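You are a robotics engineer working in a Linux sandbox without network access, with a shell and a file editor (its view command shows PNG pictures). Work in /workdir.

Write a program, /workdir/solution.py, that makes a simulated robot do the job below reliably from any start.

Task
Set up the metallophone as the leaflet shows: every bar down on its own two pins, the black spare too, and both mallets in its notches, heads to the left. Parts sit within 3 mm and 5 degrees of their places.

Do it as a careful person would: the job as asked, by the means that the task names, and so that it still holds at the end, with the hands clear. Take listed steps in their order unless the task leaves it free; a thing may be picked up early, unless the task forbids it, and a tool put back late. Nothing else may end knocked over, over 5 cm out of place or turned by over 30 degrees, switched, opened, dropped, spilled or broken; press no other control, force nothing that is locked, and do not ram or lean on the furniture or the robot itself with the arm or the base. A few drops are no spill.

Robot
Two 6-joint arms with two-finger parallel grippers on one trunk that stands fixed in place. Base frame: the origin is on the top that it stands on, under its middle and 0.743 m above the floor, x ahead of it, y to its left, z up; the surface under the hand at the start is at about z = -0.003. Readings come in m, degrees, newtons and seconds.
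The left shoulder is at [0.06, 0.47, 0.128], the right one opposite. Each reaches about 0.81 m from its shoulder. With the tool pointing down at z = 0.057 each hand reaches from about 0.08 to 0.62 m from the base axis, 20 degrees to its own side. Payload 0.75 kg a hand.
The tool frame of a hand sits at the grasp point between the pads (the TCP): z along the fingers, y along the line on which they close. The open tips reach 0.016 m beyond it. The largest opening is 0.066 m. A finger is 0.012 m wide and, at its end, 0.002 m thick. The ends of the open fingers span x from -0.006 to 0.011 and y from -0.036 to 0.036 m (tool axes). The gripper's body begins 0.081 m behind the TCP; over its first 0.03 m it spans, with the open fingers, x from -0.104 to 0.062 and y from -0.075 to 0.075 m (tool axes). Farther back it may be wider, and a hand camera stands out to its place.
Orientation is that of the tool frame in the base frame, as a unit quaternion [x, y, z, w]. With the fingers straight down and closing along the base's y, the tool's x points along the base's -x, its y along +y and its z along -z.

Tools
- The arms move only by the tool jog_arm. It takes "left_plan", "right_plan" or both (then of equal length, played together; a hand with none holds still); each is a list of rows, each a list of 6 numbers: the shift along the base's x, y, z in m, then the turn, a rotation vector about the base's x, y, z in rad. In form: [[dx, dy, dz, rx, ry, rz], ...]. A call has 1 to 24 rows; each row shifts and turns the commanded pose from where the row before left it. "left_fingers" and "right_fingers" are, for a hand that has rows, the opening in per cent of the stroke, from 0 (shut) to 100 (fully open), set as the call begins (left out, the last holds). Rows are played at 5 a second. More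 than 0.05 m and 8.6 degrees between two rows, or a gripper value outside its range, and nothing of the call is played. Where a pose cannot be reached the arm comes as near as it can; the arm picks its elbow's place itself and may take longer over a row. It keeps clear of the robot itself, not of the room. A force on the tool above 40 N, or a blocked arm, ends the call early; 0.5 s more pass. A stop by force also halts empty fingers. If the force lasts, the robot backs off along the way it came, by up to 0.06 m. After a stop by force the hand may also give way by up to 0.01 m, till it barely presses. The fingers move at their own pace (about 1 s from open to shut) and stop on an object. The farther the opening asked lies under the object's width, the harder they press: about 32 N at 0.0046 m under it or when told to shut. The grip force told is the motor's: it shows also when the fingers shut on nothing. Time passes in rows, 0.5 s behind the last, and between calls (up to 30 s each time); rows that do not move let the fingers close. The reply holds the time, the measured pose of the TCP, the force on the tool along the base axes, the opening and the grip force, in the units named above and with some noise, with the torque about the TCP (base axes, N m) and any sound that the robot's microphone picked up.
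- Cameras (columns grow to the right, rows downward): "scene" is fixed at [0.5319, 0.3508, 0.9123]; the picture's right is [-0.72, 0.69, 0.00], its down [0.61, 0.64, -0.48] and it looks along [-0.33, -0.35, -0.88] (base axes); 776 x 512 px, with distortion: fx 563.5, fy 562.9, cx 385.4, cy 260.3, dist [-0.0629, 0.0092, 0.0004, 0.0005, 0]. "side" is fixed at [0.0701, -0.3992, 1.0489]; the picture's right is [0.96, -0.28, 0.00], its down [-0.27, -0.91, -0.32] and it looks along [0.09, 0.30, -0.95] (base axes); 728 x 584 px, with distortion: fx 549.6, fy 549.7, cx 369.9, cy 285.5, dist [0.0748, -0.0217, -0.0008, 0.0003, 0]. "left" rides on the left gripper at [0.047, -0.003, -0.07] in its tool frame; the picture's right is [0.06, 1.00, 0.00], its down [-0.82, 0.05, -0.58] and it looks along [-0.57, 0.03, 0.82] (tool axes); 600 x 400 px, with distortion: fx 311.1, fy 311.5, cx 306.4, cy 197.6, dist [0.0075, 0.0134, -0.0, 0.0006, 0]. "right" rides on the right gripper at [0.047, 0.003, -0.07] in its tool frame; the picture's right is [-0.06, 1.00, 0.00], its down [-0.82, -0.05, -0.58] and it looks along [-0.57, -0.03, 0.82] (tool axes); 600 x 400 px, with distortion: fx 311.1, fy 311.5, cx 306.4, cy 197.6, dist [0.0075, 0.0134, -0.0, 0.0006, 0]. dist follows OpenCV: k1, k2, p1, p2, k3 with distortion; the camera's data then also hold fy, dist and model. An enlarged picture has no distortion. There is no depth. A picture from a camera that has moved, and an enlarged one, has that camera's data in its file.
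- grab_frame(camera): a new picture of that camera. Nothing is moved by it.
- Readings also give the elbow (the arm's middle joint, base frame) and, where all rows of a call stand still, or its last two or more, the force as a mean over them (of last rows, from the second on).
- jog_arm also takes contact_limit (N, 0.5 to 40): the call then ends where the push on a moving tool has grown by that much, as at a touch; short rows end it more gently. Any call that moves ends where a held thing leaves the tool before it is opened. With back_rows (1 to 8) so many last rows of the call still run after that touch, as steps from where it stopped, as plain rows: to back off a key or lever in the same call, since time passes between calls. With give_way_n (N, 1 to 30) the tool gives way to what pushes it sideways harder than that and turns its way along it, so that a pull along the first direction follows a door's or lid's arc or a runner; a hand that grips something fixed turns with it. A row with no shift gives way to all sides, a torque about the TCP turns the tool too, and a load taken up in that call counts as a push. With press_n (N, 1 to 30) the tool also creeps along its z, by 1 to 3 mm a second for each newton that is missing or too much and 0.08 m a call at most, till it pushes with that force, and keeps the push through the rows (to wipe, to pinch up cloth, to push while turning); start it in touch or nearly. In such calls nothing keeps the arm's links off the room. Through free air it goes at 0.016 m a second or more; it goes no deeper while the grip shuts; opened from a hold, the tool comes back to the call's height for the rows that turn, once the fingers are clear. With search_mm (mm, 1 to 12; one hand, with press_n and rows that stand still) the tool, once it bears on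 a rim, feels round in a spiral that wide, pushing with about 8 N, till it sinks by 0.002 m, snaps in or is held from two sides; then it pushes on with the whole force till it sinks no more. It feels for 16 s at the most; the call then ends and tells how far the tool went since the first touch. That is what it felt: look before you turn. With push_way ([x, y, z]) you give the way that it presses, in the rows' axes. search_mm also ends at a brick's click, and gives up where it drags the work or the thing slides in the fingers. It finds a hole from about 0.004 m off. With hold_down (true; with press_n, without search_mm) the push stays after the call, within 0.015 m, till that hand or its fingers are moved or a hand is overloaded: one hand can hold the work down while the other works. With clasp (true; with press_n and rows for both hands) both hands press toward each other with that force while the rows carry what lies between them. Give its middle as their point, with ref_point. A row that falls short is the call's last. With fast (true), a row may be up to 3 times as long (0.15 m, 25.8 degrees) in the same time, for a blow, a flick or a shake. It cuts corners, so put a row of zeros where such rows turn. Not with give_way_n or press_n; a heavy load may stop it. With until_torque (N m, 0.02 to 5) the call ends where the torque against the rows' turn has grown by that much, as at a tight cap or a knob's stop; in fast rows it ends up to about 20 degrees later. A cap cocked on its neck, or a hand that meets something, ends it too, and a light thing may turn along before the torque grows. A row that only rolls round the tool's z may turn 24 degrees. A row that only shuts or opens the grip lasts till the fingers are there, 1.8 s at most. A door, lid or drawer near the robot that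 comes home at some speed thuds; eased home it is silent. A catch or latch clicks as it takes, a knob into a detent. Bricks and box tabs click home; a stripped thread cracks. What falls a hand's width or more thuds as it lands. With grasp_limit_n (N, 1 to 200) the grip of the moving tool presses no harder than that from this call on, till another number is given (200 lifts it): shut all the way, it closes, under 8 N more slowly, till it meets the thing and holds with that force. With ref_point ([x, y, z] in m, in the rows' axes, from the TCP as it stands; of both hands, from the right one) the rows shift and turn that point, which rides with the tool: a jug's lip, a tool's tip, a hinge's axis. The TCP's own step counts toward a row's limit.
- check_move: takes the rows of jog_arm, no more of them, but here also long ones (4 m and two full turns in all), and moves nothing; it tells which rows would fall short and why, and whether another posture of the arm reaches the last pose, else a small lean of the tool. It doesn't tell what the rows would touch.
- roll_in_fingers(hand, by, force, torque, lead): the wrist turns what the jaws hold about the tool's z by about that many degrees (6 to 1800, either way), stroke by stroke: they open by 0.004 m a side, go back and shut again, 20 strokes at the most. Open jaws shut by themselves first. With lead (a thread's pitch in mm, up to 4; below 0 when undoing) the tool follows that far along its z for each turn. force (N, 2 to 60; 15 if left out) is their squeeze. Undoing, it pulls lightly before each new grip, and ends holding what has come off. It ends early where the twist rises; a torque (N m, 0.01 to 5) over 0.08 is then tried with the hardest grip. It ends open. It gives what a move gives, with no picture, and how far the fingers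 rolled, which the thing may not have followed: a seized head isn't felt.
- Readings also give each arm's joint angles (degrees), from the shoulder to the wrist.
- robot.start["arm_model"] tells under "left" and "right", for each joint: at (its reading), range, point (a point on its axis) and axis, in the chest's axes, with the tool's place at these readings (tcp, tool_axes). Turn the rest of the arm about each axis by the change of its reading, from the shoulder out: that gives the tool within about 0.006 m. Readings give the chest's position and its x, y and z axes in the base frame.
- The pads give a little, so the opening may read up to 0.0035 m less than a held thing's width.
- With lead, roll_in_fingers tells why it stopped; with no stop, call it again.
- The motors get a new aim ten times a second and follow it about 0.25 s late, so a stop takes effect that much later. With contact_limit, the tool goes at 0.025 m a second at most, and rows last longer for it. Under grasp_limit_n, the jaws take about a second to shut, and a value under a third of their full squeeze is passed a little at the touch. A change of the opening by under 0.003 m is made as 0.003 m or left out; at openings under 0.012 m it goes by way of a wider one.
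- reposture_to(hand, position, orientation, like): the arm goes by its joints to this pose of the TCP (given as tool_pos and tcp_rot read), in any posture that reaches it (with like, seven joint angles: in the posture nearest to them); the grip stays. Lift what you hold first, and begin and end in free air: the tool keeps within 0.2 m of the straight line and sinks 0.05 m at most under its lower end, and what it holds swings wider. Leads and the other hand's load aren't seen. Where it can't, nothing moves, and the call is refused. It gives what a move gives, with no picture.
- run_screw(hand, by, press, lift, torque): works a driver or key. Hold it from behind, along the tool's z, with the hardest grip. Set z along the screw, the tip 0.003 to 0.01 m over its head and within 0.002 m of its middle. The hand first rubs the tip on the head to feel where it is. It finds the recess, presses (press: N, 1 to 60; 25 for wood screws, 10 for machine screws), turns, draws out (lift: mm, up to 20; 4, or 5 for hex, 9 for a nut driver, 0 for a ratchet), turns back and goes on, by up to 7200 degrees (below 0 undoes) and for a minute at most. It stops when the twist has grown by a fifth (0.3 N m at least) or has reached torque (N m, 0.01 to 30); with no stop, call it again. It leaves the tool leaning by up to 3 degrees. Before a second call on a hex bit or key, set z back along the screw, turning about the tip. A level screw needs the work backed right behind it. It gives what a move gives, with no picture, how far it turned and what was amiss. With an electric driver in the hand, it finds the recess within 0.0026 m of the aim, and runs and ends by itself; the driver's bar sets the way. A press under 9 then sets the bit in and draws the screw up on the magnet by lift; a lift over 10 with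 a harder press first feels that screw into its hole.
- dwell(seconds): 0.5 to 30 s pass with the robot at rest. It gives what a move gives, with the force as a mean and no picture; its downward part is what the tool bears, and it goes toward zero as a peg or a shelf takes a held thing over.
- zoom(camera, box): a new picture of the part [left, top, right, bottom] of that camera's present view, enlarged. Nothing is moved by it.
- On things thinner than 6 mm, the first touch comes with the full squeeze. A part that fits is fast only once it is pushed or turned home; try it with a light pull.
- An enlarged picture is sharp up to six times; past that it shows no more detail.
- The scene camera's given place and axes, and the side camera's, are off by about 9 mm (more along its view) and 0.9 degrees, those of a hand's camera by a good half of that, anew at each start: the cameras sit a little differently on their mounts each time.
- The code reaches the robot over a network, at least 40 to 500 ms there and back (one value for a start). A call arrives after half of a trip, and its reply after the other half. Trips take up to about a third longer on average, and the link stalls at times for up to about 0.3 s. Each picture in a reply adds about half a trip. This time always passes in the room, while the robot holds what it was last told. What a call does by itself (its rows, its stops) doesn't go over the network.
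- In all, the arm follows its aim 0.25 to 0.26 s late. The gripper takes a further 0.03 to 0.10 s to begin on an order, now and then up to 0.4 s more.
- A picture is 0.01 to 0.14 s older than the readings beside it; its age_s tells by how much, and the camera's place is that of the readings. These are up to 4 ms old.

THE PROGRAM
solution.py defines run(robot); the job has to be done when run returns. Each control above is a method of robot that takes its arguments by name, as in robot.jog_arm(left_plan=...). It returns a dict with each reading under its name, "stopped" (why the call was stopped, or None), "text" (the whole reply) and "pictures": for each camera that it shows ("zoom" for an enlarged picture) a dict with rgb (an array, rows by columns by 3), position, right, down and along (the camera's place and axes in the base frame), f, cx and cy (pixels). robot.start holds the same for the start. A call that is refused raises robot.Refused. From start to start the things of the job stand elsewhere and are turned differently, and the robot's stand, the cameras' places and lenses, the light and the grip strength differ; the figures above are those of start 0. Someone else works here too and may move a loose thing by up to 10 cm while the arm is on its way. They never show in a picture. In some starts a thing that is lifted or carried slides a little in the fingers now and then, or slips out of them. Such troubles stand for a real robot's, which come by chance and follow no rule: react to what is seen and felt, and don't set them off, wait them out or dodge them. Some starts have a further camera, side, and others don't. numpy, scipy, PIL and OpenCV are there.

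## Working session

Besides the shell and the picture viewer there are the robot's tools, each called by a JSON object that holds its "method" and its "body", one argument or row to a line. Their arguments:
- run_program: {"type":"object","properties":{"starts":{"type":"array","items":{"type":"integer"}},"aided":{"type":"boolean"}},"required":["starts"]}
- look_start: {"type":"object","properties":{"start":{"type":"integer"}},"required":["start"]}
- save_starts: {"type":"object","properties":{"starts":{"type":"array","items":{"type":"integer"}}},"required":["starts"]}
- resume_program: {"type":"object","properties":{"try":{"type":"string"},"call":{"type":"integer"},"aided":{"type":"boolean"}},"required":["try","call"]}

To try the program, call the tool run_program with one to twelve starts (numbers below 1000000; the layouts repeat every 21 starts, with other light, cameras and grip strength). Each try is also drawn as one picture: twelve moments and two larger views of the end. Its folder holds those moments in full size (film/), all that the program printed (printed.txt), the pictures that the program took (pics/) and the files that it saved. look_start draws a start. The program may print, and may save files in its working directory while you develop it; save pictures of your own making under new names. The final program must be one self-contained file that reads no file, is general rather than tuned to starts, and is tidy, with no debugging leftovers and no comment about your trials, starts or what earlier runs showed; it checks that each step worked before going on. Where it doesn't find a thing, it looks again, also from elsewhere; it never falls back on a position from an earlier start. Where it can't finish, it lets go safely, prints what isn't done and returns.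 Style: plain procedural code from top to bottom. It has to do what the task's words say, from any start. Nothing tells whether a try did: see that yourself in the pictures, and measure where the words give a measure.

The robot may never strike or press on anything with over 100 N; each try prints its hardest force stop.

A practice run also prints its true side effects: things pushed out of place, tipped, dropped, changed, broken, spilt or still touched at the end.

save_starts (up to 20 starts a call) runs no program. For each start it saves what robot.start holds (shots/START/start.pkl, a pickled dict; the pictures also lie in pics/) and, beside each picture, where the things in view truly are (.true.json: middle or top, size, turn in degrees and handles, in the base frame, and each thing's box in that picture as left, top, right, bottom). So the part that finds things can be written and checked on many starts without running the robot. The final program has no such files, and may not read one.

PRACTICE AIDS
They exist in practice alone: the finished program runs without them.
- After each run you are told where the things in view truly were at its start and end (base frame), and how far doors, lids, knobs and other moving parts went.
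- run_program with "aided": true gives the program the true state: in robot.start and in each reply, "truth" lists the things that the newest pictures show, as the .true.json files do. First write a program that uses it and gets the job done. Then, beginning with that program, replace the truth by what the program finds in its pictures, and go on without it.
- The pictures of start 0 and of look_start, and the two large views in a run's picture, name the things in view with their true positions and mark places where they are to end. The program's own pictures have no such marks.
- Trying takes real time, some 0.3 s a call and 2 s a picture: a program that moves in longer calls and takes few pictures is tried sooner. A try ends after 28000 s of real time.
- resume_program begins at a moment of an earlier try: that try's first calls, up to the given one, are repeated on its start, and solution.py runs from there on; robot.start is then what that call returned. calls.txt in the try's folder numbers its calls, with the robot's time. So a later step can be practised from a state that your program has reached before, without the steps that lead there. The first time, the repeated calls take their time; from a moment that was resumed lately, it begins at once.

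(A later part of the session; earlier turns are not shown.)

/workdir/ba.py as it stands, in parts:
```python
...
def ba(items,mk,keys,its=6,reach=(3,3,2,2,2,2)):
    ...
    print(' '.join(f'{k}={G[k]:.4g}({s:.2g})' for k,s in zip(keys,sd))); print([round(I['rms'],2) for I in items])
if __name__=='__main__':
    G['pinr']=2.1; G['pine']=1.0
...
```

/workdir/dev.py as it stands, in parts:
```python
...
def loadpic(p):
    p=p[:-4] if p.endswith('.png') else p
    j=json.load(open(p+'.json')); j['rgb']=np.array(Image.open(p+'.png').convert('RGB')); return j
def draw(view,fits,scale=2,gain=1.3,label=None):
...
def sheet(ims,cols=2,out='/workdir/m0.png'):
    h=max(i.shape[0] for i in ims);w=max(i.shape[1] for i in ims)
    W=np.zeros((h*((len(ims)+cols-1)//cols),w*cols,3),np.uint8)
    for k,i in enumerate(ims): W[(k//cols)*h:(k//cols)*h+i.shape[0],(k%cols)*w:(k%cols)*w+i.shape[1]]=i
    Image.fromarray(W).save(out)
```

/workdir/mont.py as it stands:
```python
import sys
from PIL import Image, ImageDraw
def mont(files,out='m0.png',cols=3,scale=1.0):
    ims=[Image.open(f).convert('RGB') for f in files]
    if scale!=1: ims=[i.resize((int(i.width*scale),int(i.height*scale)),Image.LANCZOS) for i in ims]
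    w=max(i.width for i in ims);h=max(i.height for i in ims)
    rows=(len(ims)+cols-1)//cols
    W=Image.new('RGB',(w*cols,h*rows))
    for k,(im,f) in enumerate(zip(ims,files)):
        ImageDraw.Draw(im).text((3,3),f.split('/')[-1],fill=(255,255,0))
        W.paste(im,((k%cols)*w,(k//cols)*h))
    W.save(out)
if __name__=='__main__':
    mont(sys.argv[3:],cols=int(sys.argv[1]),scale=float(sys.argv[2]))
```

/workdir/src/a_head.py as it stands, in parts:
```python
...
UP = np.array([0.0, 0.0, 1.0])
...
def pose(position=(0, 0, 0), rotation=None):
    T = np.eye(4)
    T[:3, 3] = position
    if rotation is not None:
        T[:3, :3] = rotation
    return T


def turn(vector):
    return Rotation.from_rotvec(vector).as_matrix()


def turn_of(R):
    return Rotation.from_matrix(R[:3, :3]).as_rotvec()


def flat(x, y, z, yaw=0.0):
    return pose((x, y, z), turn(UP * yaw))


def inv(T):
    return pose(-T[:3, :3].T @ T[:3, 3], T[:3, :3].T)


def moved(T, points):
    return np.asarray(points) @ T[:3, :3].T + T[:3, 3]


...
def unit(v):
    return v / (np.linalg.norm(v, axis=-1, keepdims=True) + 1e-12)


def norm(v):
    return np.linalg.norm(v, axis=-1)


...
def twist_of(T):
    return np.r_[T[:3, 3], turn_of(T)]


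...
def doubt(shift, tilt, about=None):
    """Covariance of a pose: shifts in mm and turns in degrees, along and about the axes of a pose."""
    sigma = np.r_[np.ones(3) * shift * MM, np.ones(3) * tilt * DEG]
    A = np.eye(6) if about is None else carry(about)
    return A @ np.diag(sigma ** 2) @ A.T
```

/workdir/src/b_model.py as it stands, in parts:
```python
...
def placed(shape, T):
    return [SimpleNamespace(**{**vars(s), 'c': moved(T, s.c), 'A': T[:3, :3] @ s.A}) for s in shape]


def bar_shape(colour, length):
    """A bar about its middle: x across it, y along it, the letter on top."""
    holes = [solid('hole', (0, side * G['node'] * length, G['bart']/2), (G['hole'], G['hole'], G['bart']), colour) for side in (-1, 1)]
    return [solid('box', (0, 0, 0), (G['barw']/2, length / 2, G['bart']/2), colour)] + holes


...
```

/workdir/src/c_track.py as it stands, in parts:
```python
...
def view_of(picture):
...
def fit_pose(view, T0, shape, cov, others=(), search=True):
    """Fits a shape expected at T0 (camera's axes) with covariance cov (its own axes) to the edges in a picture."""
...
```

View /workdir/start0/pics/000_side.png

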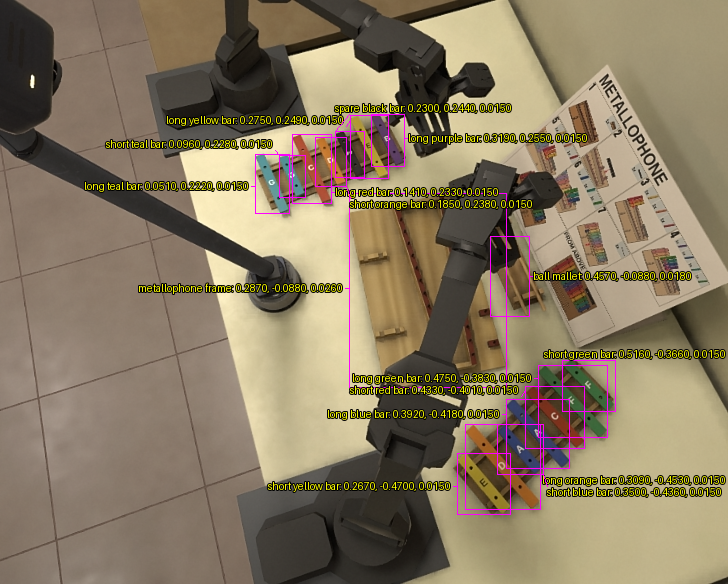

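View /workdir/start0/pics/000_scene.png

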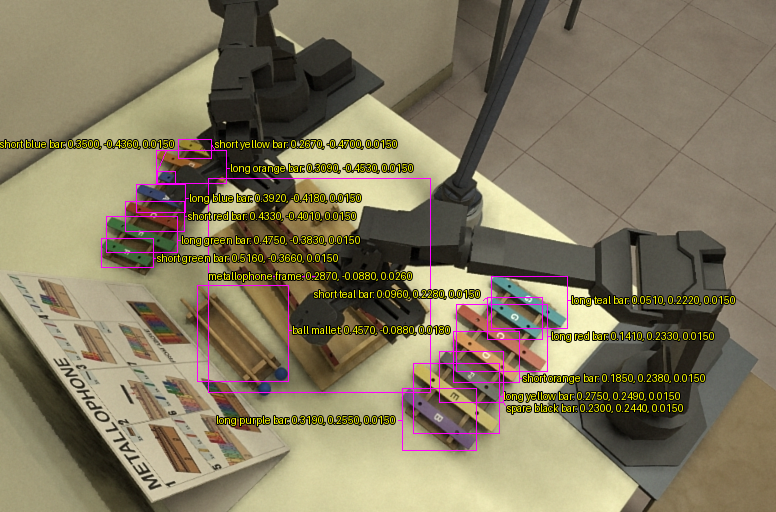

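```bash
cd /workdir; cat shots/0/pics/000_side.true.json | head -c 3500; echo; ls runs/00*/pics | head -150; cat tab.py
```

```text
{"time_s": 0.0, "things": [{"name": "metallophone frame", "centre": [0.287, -0.088, 0.026], "size": [0.38, 0.236, 0.058], "yaw": -96.0, "tilt": 0, "foot_top_z": [-0.003, 0.055], "box": [349, 193, 506, 387]}, {"name": "long red bar", "centre": [0.141, 0.233, 0.015], "size": [0.02, 0.172, 0.005], "yaw": 7.0, "tilt": 0, "foot_top_z": [0.013, 0.018], "box": [292, 134, 331, 203]}, {"name": "long orange bar", "centre": [0.309, -0.453, 0.015], "size": [0.02, 0.165, 0.005], "yaw": 23.0, "tilt": 0, "foot_top_z": [0.013, 0.018], "box": [465, 424, 540, 509]}, {"name": "long yellow bar", "centre": [0.275, 0.249, 0.015], "size": [0.02, 0.159, 0.005], "yaw": 7.0, "tilt": 0, "foot_top_z": [0.013, 0.018], "box": [350, 115, 388, 178]}, {"name": "long green bar", "centre": [0.475, -0.383, 0.015], "size": [0.02, 0.152, 0.005], "yaw": 23.0, "tilt": 0, "foot_top_z": [0.013, 0.018], "box": [538, 365, 607, 437]}, {"name": "long teal bar", "centre": [0.051, 0.222, 0.015], "size": [0.02, 0.146, 0.005], "yaw": 7.0, "tilt": 0, "foot_top_z": [0.013, 0.018], "box": [255, 154, 289, 213]}, {"name": "long blue bar", "centre": [0.392, -0.418, 0.015], "size": [0.02, 0.139, 0.005], "yaw": 23.0, "tilt": 0, "foot_top_z": [0.013, 0.018], "box": [506, 399, 569, 468]}, {"name": "long purple bar", "centre": [0.319, 0.255, 0.015], "size": [0.02, 0.133, 0.005], "yaw": 7.0, "tilt": 0, "foot_top_z": [0.013, 0.018], "box": [371, 114, 404, 166]}, {"name": "short red bar", "centre": [0.433, -0.401, 0.015], "size": [0.02, 0.126, 0.005], "yaw": 23.0, "tilt": 0, "foot_top_z": [0.013, 0.018], "box": [525, 386, 584, 448]}, {"name": "short orange bar", "centre": [0.185, 0.238, 0.015], "size":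 [0.02, 0.12, 0.005], "yaw": 7.0, "tilt": 0, "foot_top_z": [0.013, 0.018], "box": [315, 137, 346, 186]}, {"name": "short yellow bar", "centre": [0.267, -0.47, 0.015], "size": [0.02, 0.113, 0.005], "yaw": 23.0, "tilt": 0, "foot_top_z": [0.013, 0.018], "box": [457, 453, 510, 514]}, {"name": "short green bar", "centre": [0.516, -0.366, 0.015], "size": [0.02, 0.107, 0.005], "yaw": 23.0, "tilt": 0, "foot_top_z": [0.013, 0.018], "box": [562, 360, 615, 411]}, {"name": "short teal bar", "centre": [0.096, 0.228, 0.015], "size": [0.02, 0.1, 0.005], "yaw": 7.0, "tilt": 0, "foot_top_z": [0.013, 0.018], "box": [279, 155, 305, 197]}, {"name": "short blue bar", "centre": [0.35, -0.436, 0.015], "size": [0.02, 0.094, 0.005], "yaw": 23.0, "tilt": 0, "foot_top_z": [0.013, 0.018], "box": [497, 424, 543, 474]}, {"name": "spare black bar", "centre": [0.23, 0.244, 0.015], "size": [0.02, 0.114, 0.005], "yaw": 7.0, "tilt": 0, "foot_top_z": [0.013, 0.018], "box": [335, 131, 364, 177]}, {"name": "ball mallet", "centre": [0.457, -0.088, 0.018], "size": [0.244, 0.022, 0.022], "yaw": -89.0, "tilt": 9, "foot_top_z": [0.005, 0.03], "box": [490, 236, 529, 316]}]}
runs/003_start3/pics:
000_left.json
000_left.png
000_right.json
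000_right.png
000_scene.json
000_scene.png
000_side.json
000_side.png
001_zoom.json
001_zoom.png
002_zoom.json
002_zoom.png
003_zoom.json
003_zoom.png
004_zoom.json
004_zoom.png
005_zoom.json
005_zoom.png
006_right.json
006_right.png
008_zoom.json
008_zoom.png

runs/004_start9/pics:
000_left.json
000_left.png
000_right.json
000_right.png
000_scene.json
000_scene.png
000_side.json
000_side.png

runs/005_start6/pics:
000_left.json
000_left.png
000_right.json
000_right.png
000_scene.json
000_scene.png
000_side.json
000_side.png
007_right.json
007_right.png
008_zoom.json
008_zoom.png
009_zoom.json
009_zoom.png
010_zoom.json
010_zoom.png
015_right.json
015_right.png
016_zoom.json
016_zoom.png
020_right.json
020_right.png
021_zoom.json
021_zoom.png
024_right.json
024_right.png
025_zoom.json
025_zoom.png
027_zoom.json
027_zoom.png
030_right.json
030_right.png
034_right.json
034_right.png
035_zoom.json
035_zoom.png

runs/006_start18/pics:
000_left.json
000_left.png
000_right.json
000_right.png
000_scene.json
000_scene.png
000_side.json
000_side.png
004_scene.json
004_scene.png
005_zoom.json
005_zoom.png
006_zoom.json
006_zoom.png
007_zoom.json
007_zoom.png
008_zoom.json
008_zoom.png
009_zoom.json
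009_zoom.png
010_side.json
010_side.png
011_zoom.json
011_zoom.png
012_zoom.json
012_zoom.png
013_zoom.json
013_zoom.png
014_zoom.json
014_zoom.png
015_zoom.json
015_zoom.png
019_right.json
019_right.png
022_right.json
022_right.png
023_zoom.json
023_zoom.png
024_zoom.json
024_zoom.png
028_right.json
028_right.png
029_zoom.json
029_zoom.png
033_right.json
033_right.png
034_zoom.json
034_zoom.png
037_right.json
037_right.png
038_zoom.json
038_zoom.png
042_right.json
042_right.png
045_right.json
045_right.png
049_right.json
049_right.png
050_zoom.json
050_zoom.png
051_zoom.json
051_zoom.png
056_left.json
056_left.png
060_left.json
060_left.png
063_left.json
063_left.png
064_zoom.json
064_zoom.png
068_left.json
068_left.png
071_left.json
071_left.png
074_left.json
074_left.png
076_left.json
import json,glob,pickle
for s in range(21):
    T={}
    for f in glob.glob(f'shots/{s}/pics/*.true.json'):
        for t in json.load(open(f))['things']:
            T[t['name']]=t
    d=pickle.load(open(f'shots/{s}/start.pkl','rb'))
    print('==',s,list(d['pictures']),d['left_tool_pos'],d['right_tool_pos'], d['pictures']['scene']['position'], d['pictures']['scene']['f'])
    for n,t in T.items():
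        if s<3 or 'bar' not in n:
            print('  ',n,t['centre'],t['size'],t['yaw'],t['tilt'],t['foot_top_z'],[k for k in t if k not in ('name','centre','size','yaw','tilt','foot_top_z','box')])
    if s>=3:
        print('  ',' | '.join(f"{n.replace(' bar','').replace('long ','L').replace('short ','S')} {t['centre'][0]},{t['centre'][1]},{t['centre'][2]} {t['yaw']:.0f}"+(f" T{t['tilt']}" if t['tilt'] else '') for n,t in T.items() if 'bar' in n))
```

```bash
cd /workdir; python3 mont.py 5 0.5 runs/005_start6/pics/0{07,15,16,24,25,27,30,34,35}*.png runs/006_start18/pics/0{15,42,45,49,50,51,56,60,63,64,68,71,74,76,8,9}*.png runs/003_start3/pics/00{6,8}*.png 2>&1 | tail -1; ls runs/006_start18/pics/*.png | tail -12; cat t3.py | head -40
```

```text
FileNotFoundError: [Errno 2] No such file or directory: 'runs/006_start18/pics/09*.png'
runs/006_start18/pics/063_left.png
runs/006_start18/pics/064_zoom.png
runs/006_start18/pics/068_left.png
runs/006_start18/pics/071_left.png
runs/006_start18/pics/074_left.png
runs/006_start18/pics/076_left.png
runs/006_start18/pics/079_left.png
runs/006_start18/pics/081_left.png
runs/006_start18/pics/083_left.png
runs/006_start18/pics/086_scene.png
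runs/006_start18/pics/087_zoom.png
runs/006_start18/pics/089_zoom.png
from dev import *
im=np.array(Image.open('runs/007_start12/pics/045_zoom.png').convert('RGB'))
src=np.array([(447,76),(446,178),(102,110),(100,163),(117,215),(182,215),(300,90),(298,172),(478,225),(69,231)],float)
g=cv2.cvtColor(im,cv2.COLOR_RGB2GRAY).astype(float)
for k in range(8):
    x,y=src[k].astype(int); p=im[y-3:y+4,x-3:x+4].min(2).astype(float); w=np.clip(p-0.7*p.max(),0,None); yy,xx=np.mgrid[-3:4,-3:4]; src[k]=[x+(w*xx).sum()/w.sum(),y+(w*yy).sum()/w.sum()]
dst=np.array([(-162,27-47.5),(-162,27+47.5),(162,27-25.9),(162,27+25.9),(143.5,104),(80.5,104),(-27,27-38.5),(-27,27+38.5),(-190,118),(190,118)])
H,_=cv2.findHomography(src,dst); print(cv2.perspectiveTransform(src[None],H)[0]-dst)
S=np.array([[4,0,800],[0,-4,500],[0,0,1]])
out=cv2.warpPerspective(im,S@H,(1600,1000),flags=cv2.INTER_CUBIC)[700:]
for x in range(-130,140,10): cv2.line(out,(800+4*x,0),(800+4*x,12),(255,255,255),1); cv2.putText(out,str(x),(788+4*x,25),0,0.35,(255,255,255))
Image.fromarray(out).save('m0.png')
b=(out[...,2].astype(int)-out[...,0]>20); b[:40]=0; b[:,500:]=0; b[160:]=0
ys,xs=np.nonzero(b); print((xs.min()-800)/4,(xs.max()-800)/4,(xs.mean()-800)/4,(500-700-ys.mean())/4)
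row=out[88:98].mean(0).sum(1); 
from scipy.signal import find_peaks
print((find_peaks(-row,prominence=15)[0]-800)/4)
row=out[55:65].mean(0).sum(1);print((find_peaks(-row,prominence=15)[0]-800)/4)
```

```bash
cd /workdir; python3 mont.py 5 0.5 runs/005_start6/pics/0{15,16,24,25,27,30,34,35}*.png runs/006_start18/pics/0{15,42,45,49,50,51,56,60,63,64,68,71,74,76,8}*.png runs/003_start3/pics/00{6,8}*.png
```

```text
(no output)
```

View /workdir/m0.png

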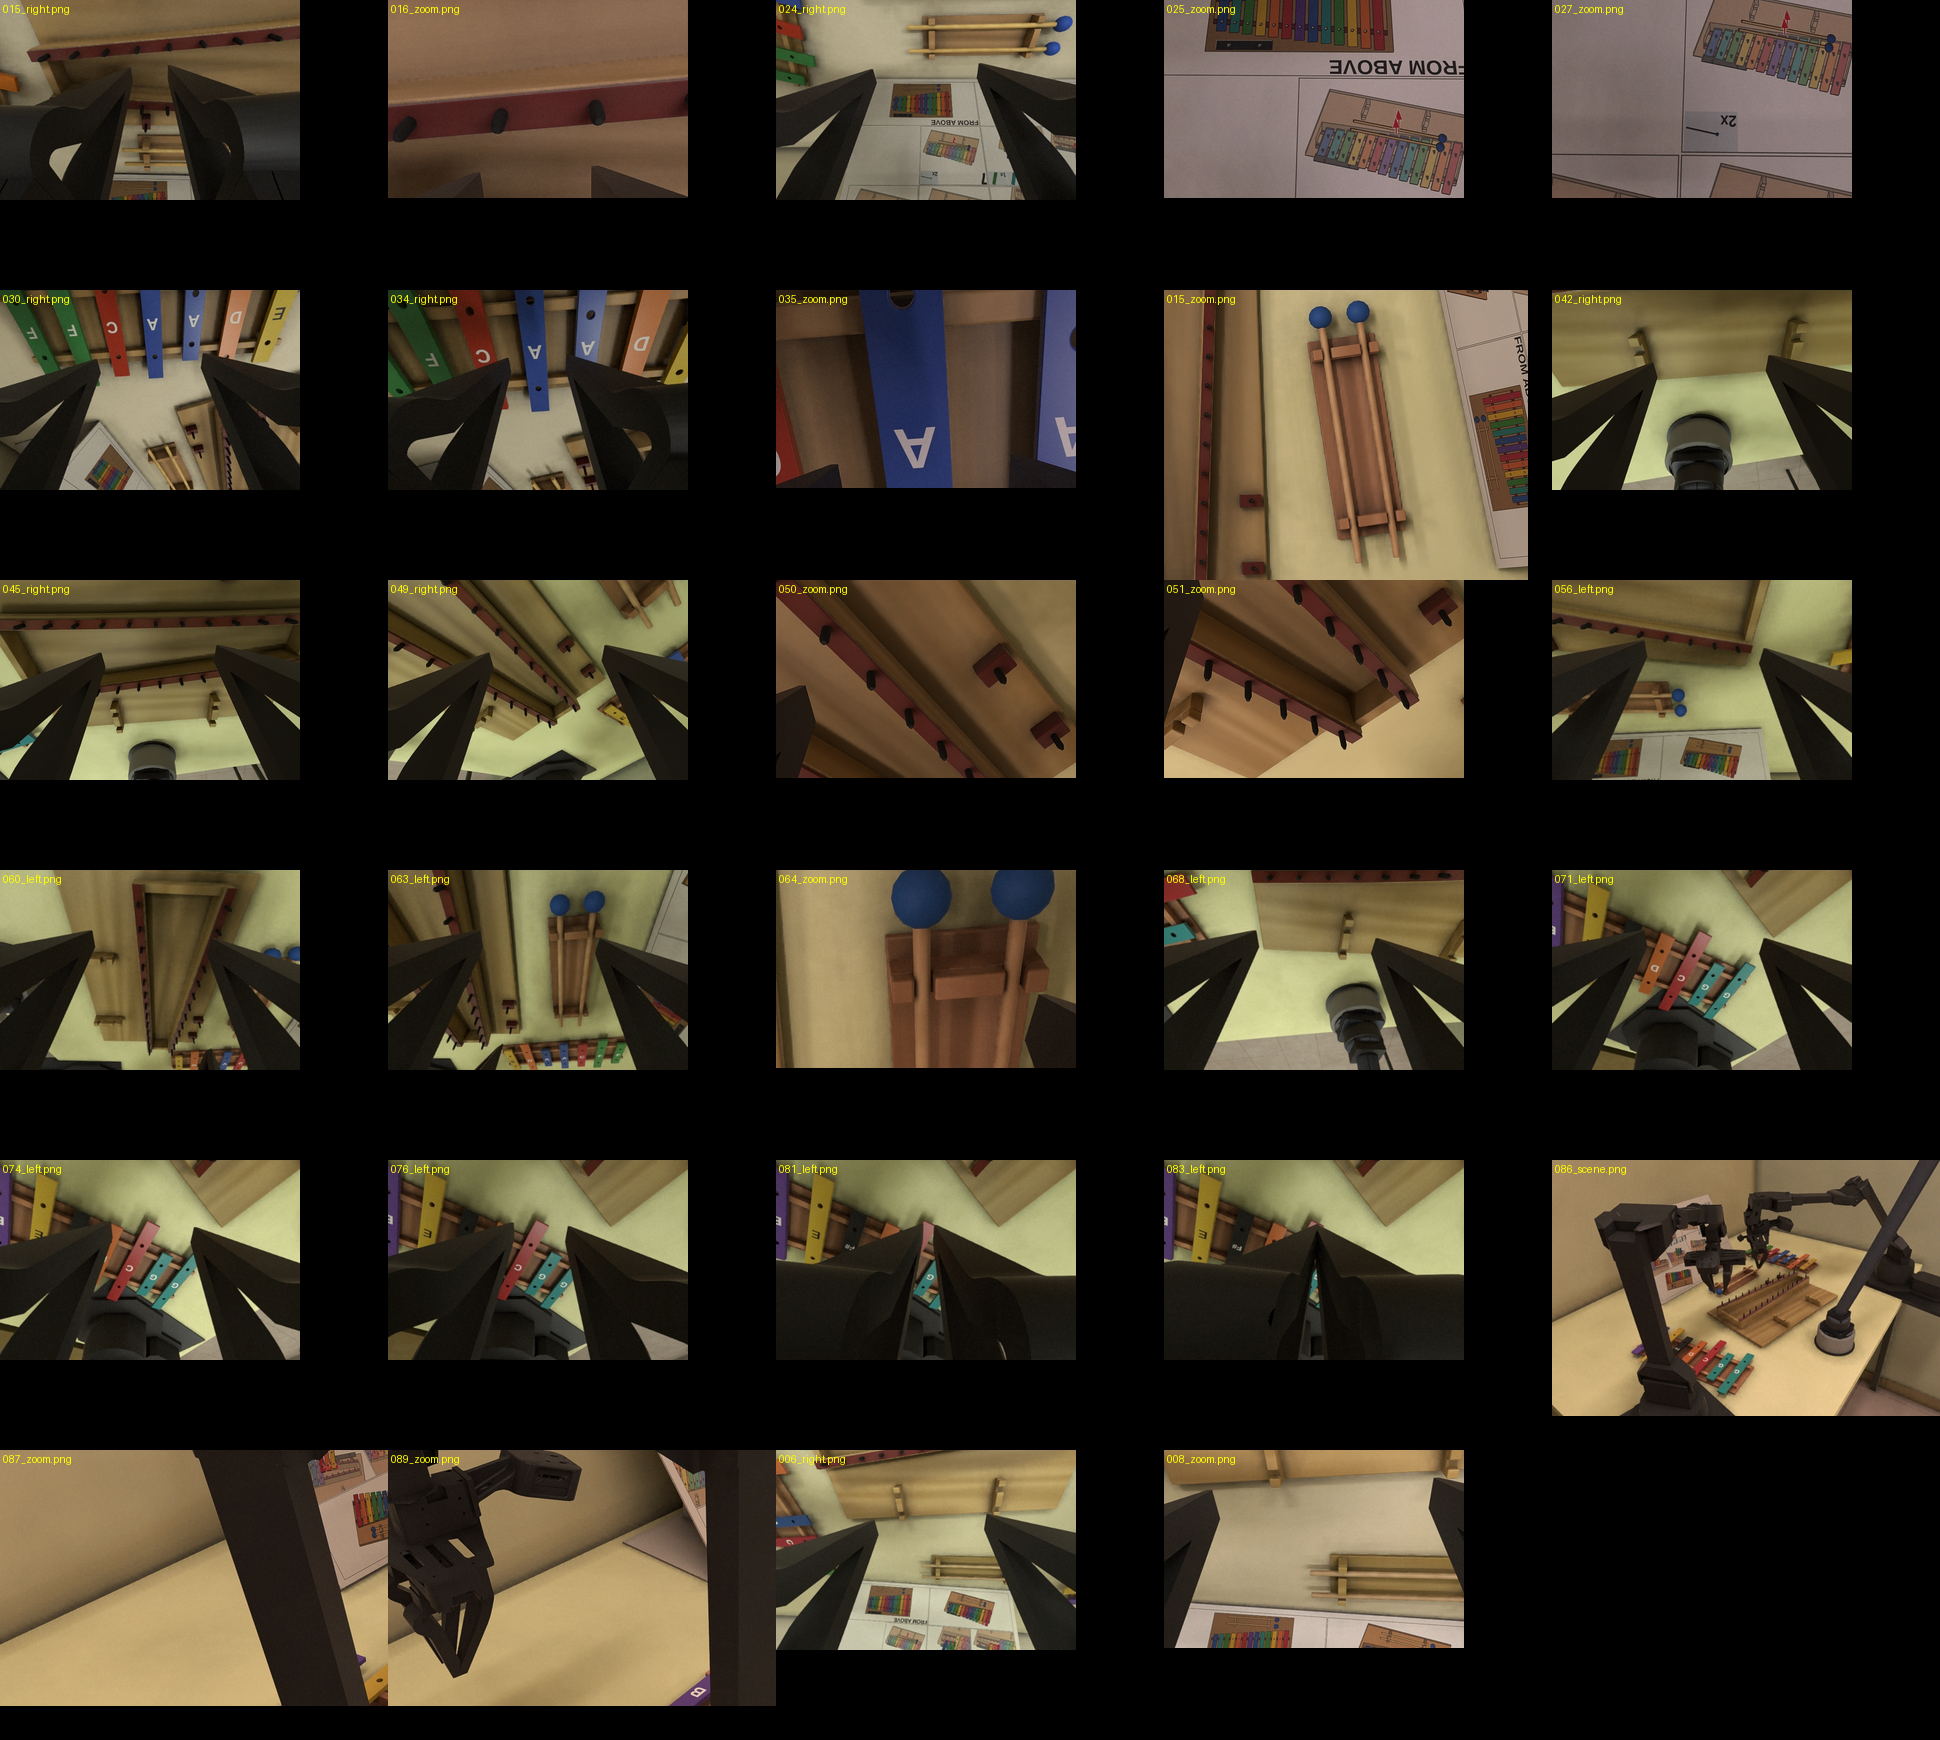

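```bash
cd /workdir; cat > t5.py <<'EOF'
from ba import *
def truth(s):
    T={}
    for f in glob.glob(f'shots/{s}/pics/*.true.json'):
        for t in json.load(open(f))['things']: T[t['name']]=t
    return T
def barof(n):
    w=n.split()
    if w[0]=='spare': return 'black',114
    i=SCALE.index(w[1])+(7 if w[0]=='short' else 0); return w[1],172-6.5*i
if __name__=='__main__':
    T=truth(6)
    items=[];ims=[]
    for n in ('030_right','034_right'):
        v=view_of(loadpic('runs/005_start6/pics/'+n))
        dark=cv2.morphologyEx((v.rgb.max(2)<52).astype(np.uint8),cv2.MORPH_OPEN,np.ones((21,21)))
        v.hidden=cv2.dilate(dark,np.ones((7,7)))
        names=['short yellow bar','long orange bar','short blue bar','long blue bar','short red bar','long green bar','short green bar']
        F=flat(*T['long blue bar']['centre'],T['long blue bar']['yaw']*DEG)
        sh=sum([placed(bar_shape(*barof(k)),inv(F)@flat(*T[k]['centre'],T[k]['yaw']*DEG)) for k in names],[])
        T0=inv(v.T)@F
        f=fit_pose(v,T0,sh,doubt(5,2.5,inv(T0)@pose((0,-0.01,0.09))))
        print(f.support,f.count)
        fs=[]
        for k in names:
            Tb=f.T@inv(F)@flat(*T[k]['centre'],T[k]['yaw']*DEG); cov=doubt([1,1,0.3],[0.2,0.2,0.6])
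            g=fit_pose(v,Tb,bar_shape(*barof(k)),cov); fs.append(g); print(k,round(g.support,2),round(g.count),twist_of(inv(Tb)@g.T)*[1e3,1e3,1e3,57,57,57])
            if g.count>30: items.append(dict(view=v,T=g.T,T0=Tb,cov=cov,arg=barof(k)))
        ims.append(draw(v,fs,2))
    ba(items,lambda a:bar_shape(*a),['hole','node','barw'])
    sheet(ims,1)
EOF
python3 t5.py
```

```text
0.6324233551910953 309.0104190445567
short yellow bar 0.75 51 [ 1.696 -0.314 -0.088 -0.018  0.016 -0.19 ]
long orange bar 0.54 28 [ 0.803  0.146 -0.043 -0.    -0.004 -0.05 ]
short blue bar 0.68 49 [-0.013  0.18  -0.008 -0.002  0.001 -0.012]
long blue bar 0.73 62 [ 0.002  0.211  0.044  0.01  -0.     0.437]
short red bar 0.8 67 [-0.156 -0.141  0.037 -0.001 -0.001  0.089]
long green bar 0.64 35 [ 0.354 -0.093  0.019 -0.004 -0.003 -0.045]
short green bar 0.84 61 [-0.003 -0.149 -0.022  0.007  0.019 -0.082]
0.6628589279892133 278.6489115459285
short yellow bar 0.89 29 [-1.165  0.254  0.105  0.016 -0.007  0.152]
long orange bar 0.92 50 [-1.555 -0.002  0.081  0.022 -0.003  0.307]
short blue bar 0.93 52 [-0.044  0.411 -0.078  0.006 -0.004 -0.006]
long blue bar 0.65 83 [-0.012 -0.068  0.044  0.009  0.002  0.038]
short red bar 0.69 46 [ 0.023 -0.513 -0.055 -0.017 -0.001  0.002]
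long green bar 0.69 39 [ 0.554 -0.126  0.075  0.    -0.02  -0.024]
short green bar 0.7 20 [-1.322 -0.193 -0.114 -0.017 -0.013  0.158]
hole=2.684(0.044) node=0.2761(0.0008) barw=20.21(0.04)
[np.float64(0.54), np.float64(0.63), np.float64(0.62), np.float64(0.53), np.float64(0.54), np.float64(0.53), np.float64(0.43), np.float64(0.61), np.float64(0.58), np.float64(0.68), np.float64(0.54)]
```

View /workdir/m0.png

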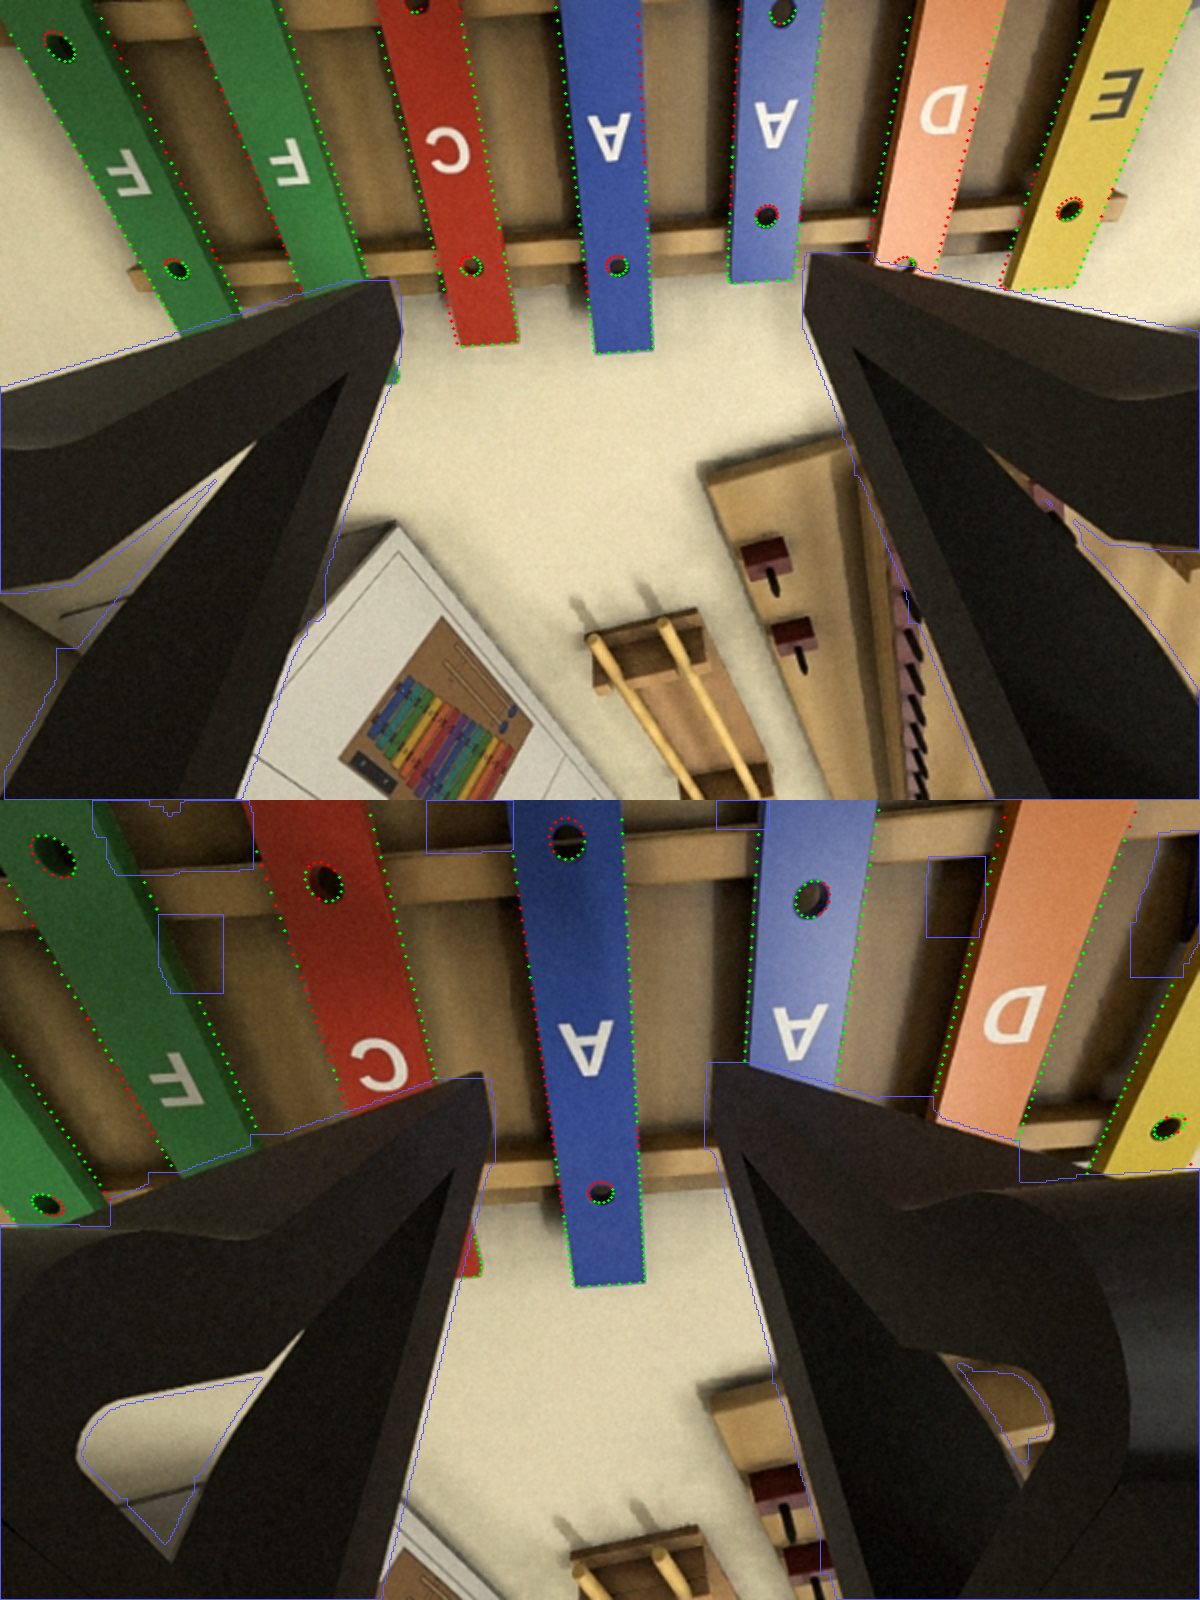

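```bash
cd /workdir; python3 - <<'EOF'
import pickle
d=pickle.load(open('shots/0/start.pkl','rb'))
print(d['arm_model']['left']); print(list(d.keys()))
p=d['pictures']['left']; print({k:v for k,v in p.items() if k!='rgb'})
L=pickle.load(open('runs/007_start12/log.pkl','rb'))
print(L[5][1]['text'])
EOF
head -12 runs/007_start12/calls.txt | cut -c1-250
```

```text
{'at': [51.88, 16.06, 0.0, 71.82, 0.08, 93.49, 51.51], 'range': [[-175.0, 175.0], [-104.0, 70.0], [0.0, 0.0], [2.0, 178.0], [-175.0, 175.0], [-105.0, 126.0], [-175.0, 175.0]], 'point': [[0.06, 0.47, -0.048], [0.06, 0.47, 0.0], [0.06, 0.47, 0.0], [0.1466, 0.3597, 0.2718], [0.27, 0.2025, 0.2792], [0.3316, 0.1238, 0.2829], [0.33, 0.1257, 0.1782]], 'axis': [[0.0, 0.0, -1.0], [0.7867, 0.6174, 0.0], [0.0, 0.0, 0.0], [0.7867, 0.6174, 0.0], [-0.6169, 0.7862, -0.0369], [0.7867, 0.6173, -0.0015], [0.016, -0.018, 0.9997]], 'slides': [False, False, False, False, False, False, False], 'tcp': [0.3285, 0.1274, 0.0832], 'tool_axes': [[-0.9999, 0.0056, 0.0153], [0.0059, 0.9998, 0.0179], [-0.0152, 0.018, -0.9997]]}
['stopped', 'text', 'time', 'left_tool_pos', 'left_tcp_rot', 'left_force', 'left_torque', 'left_gripper_width', 'left_grip_force', 'left_joint angles', 'left_elbow', 'right_tool_pos', 'right_tcp_rot', 'right_force', 'right_torque', 'right_gripper_width', 'right_grip_force', 'right_joint angles', 'right_elbow', 'chest position', 'chest axes', 'pictures', 'arm_model']
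{'position': array([0.2824, 0.123 , 0.2809]), 'right': array([-0.0546,  0.9983,  0.0199]), 'down': array([0.8251, 0.0339, 0.5639]), 'along': array([ 0.5622,  0.0472, -0.8256]), 'f': 311.1, 'cx': 306.4, 'cy': 197.6, 'fy': 311.5, 'dist': array([ 0.0075,  0.0134, -0.    ,  0.0006,  0.    ]), 'model': 'radial', 'age_s': 0.03}
1 3.3 s jog_arm
2 8.1 s jog_arm
3 10.0 s jog_arm
4 10.3 s grab_frame
5 12.5 s jog_arm
6 12.8 s grab_frame
7 15.0 s jog_arm
8 15.3 s grab_frame
9 17.6 s jog_arm
10 18.0 s grab_frame
11 18.5 s zoom
12 20.7 s jog_armTraceback (most recent call last):
  File "<stdin>", line 6, in <module>
KeyError: 'text'
```

```bash
cd /workdir; cat > src/d_arm.py <<'EOF'


# ---------------------------------------------------------------- the arms

def make_arm(robot, name):
    model, start = robot.start['arm_model'][name], robot.start
    live = [k for k, (low, high) in enumerate(model['range']) if high > low]
    chest = pose(start['chest position'], np.array(start['chest axes']).T)
    home = pose(model['tcp'], Rotation.from_matrix(np.array(model['tool_axes']).T).as_matrix())
    arm = SimpleNamespace(robot=robot, name=name, live=live, zero=np.radians(model['at'])[live], home=chest @ home,
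                          limits=np.radians(model['range'])[live], points=moved(chest, model['point'])[live],
                          axes=unit(np.array(model['axis'])[live] @ chest[:3, :3].T))
    note_readings(arm, start)
    arm.aim = arm.joints.copy()
    return arm


def tool_at(arm, joints):
    """The tool's pose at these joint angles, and how it shifts and turns with each of them."""
    T, axes, points = np.eye(4), [], []
    for axis, point, angle in zip(arm.axes, arm.points, joints - arm.zero):
        axes.append(T[:3, :3] @ axis)
        points.append(moved(T, point))
        R = cv2.Rodrigues(axis * angle)[0]
        T = T @ pose(point - R @ point, R)
    T = T @ arm.home
    return T, np.r_[np.cross(axes, T[:3, 3] - points).T, np.transpose(axes)]


def step_between(A, B):
    """The shift and the turn, both in the base's axes, that lead from one pose to another."""
    return np.r_[B[:3, 3] - A[:3, 3], turn_of(B @ inv(A))]


def solve_joints(arm, T, joints):
    """The joint angles near the given ones that put the tool at T, or None."""
    for _ in range(30):
        here, J = tool_at(arm, joints)
        miss = step_between(here, T)
        if norm(miss) < 1e-5:
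            return joints
        change = np.linalg.solve(J.T @ J + 1e-5 * np.eye(6), J.T @ miss)
        joints = joints + change / max(1, np.abs(change).max() / 0.4)
    return None


def note_readings(arm, reply):
    arm.read = pose(reply[arm.name + '_tool_pos'], Rotation.from_quat(reply[arm.name + '_tcp_rot']).as_matrix())
    arm.joints = solve_joints(arm, arm.read, np.radians(reply[arm.name + '_joint angles'])[arm.live])
    arm.width, arm.force = reply[arm.name + '_gripper_width'], np.array(reply[arm.name + '_force'])
EOF
cat > exp1.py <<'EOF'
import pickle
LOG=[]
def down(yaw): return turn(UP*yaw)@np.diag([-1.,1,-1])
def send(arm,aim,n,tag,hold=0,**kw):
    Ts=[tool_at(arm,arm.aim+(aim-arm.aim)*k/n)[0] for k in range(n+1)]
    rows=[step_between(a,b).tolist() for a,b in zip(Ts,Ts[1:])]+[[0.]*6]*hold
    r=arm.robot.jog_arm(**{arm.name+'_plan':rows},**kw)
    note_readings(arm,r); arm.aim=aim
    LOG.append(dict(tag=tag,h=arm.name,aim=aim.copy(),q=arm.joints.copy(),r=r,read=arm.read))
    return r
def run(robot):
    arms={h:make_arm(robot,h) for h in ('left','right')}
    L,R=arms['left'],arms['right']
    send(R,solve_joints(R,pose((0.3,-0.5,0.2),down(0)),R.joints),14,'park')
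    for P in ((0.26,0.03,0.12),(0.2,0.2,0.12)):
        q0=solve_joints(L,pose(P,down(0)),L.joints)
        send(L,q0,8,'go',2)
        # all joints together: triangle waves with small steps
        amp=np.radians([0.15,0.15,0.2,0.4,0.4,0.4])
        for sg,n in ((1,10),(-1,18),(1,14)):
            for k in range(n): send(L,L.aim+sg*amp,1,'tri')
        rng=np.random.default_rng(0)
        for k in range(24):
            send(L,q0+rng.uniform(-1,1,6)*amp*8,1,'rnd')
            if k%4==0:
                r=robot.dwell(seconds=1.0); note_readings(L,r); LOG.append(dict(tag='dwell',h='left',aim=L.aim.copy(),q=L.joints.copy(),r=r,read=L.read))
    pickle.dump(LOG,open('log.pkl','wb'))
EOF
cat src/a_head.py src/d_arm.py exp1.py > solution.py
```

```text
(no output)
```

{"method": "run_program", "body": {
  "starts": [12],
  "aided": true
}}

```text
start 12: the program ran to its end; ended at 171 s after 147 calls; force stops 0; side effects: none; picture: runs/008_start12/film.png
truly, at the start (base frame, m): metallophone frame middle [0.21, -0.036, 0.028], turned -80.0 degrees; long red bar middle [0.181, 0.29, 0.017], turned 19.0 degrees; long orange bar middle [0.308, -0.353, 0.017], turned -5.0 degrees; long yellow bar middle [0.308, 0.334, 0.017], turned 19.0 degrees; long green bar middle [0.487, -0.369, 0.017], turned -5.0 degrees; long teal bar middle [0.096, 0.261, 0.017], turned 19.0 degrees; long blue bar middle [0.398, -0.361, 0.017], turned -5.0 degrees; long purple bar middle [0.351, 0.349, 0.017], turned 19.0 degrees; short red bar middle [0.443, -0.365, 0.017], turned -5.0 degrees; short orange bar middle [0.223, 0.305, 0.017], turned 19.0 degrees; short yellow bar middle [0.263, -0.349, 0.017], turned -5.0 degrees; short green bar middle [0.532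, -0.373, 0.017], turned -5.0 degrees; short teal bar middle [0.138, 0.275, 0.017], turned 19.0 degrees; short blue bar middle [0.353, -0.357, 0.017], turned -5.0 degrees; spare black bar middle [0.266, 0.32, 0.017], turned 19.0 degrees; ball mallet middle [0.369, -0.028, 0.02], turned -80.0 degrees
truly, at the end (base frame, m): metallophone frame middle [0.21, -0.036, 0.028], turned -80.0 degrees; long red bar middle [0.181, 0.29, 0.017], turned 19.0 degrees; long orange bar middle [0.308, -0.353, 0.017], turned -5.0 degrees; long yellow bar middle [0.308, 0.334, 0.017], turned 19.0 degrees; long green bar middle [0.487, -0.369, 0.017], turned -5.0 degrees; long teal bar middle [0.096, 0.261, 0.017], turned 19.0 degrees; long blue bar middle [0.398, -0.361, 0.017], turned -5.0 degrees; long purple bar middle [0.351, 0.349, 0.017], turned 19.0 degrees; short red bar middle [0.443, -0.365, 0.017], turned -5.0 degrees; short orange bar middle [0.223, 0.305, 0.017], turned 19.0 degrees; short yellow bar middle [0.263, -0.349, 0.017], turned -5.0 degrees; short green bar middle [0.532, -0.373, 0.017], turned -5.0 degrees; short teal bar middle [0.138, 0.275, 0.017], turned 19.0 degrees; short blue bar middle [0.353, -0.357, 0.017], turned -5.0 degrees; spare black bar middle [0.266, 0.32, 0.017], turned 19.0 degrees; ball mallet middle [0.369, -0.028, 0.02], turned -80.0 degrees
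```

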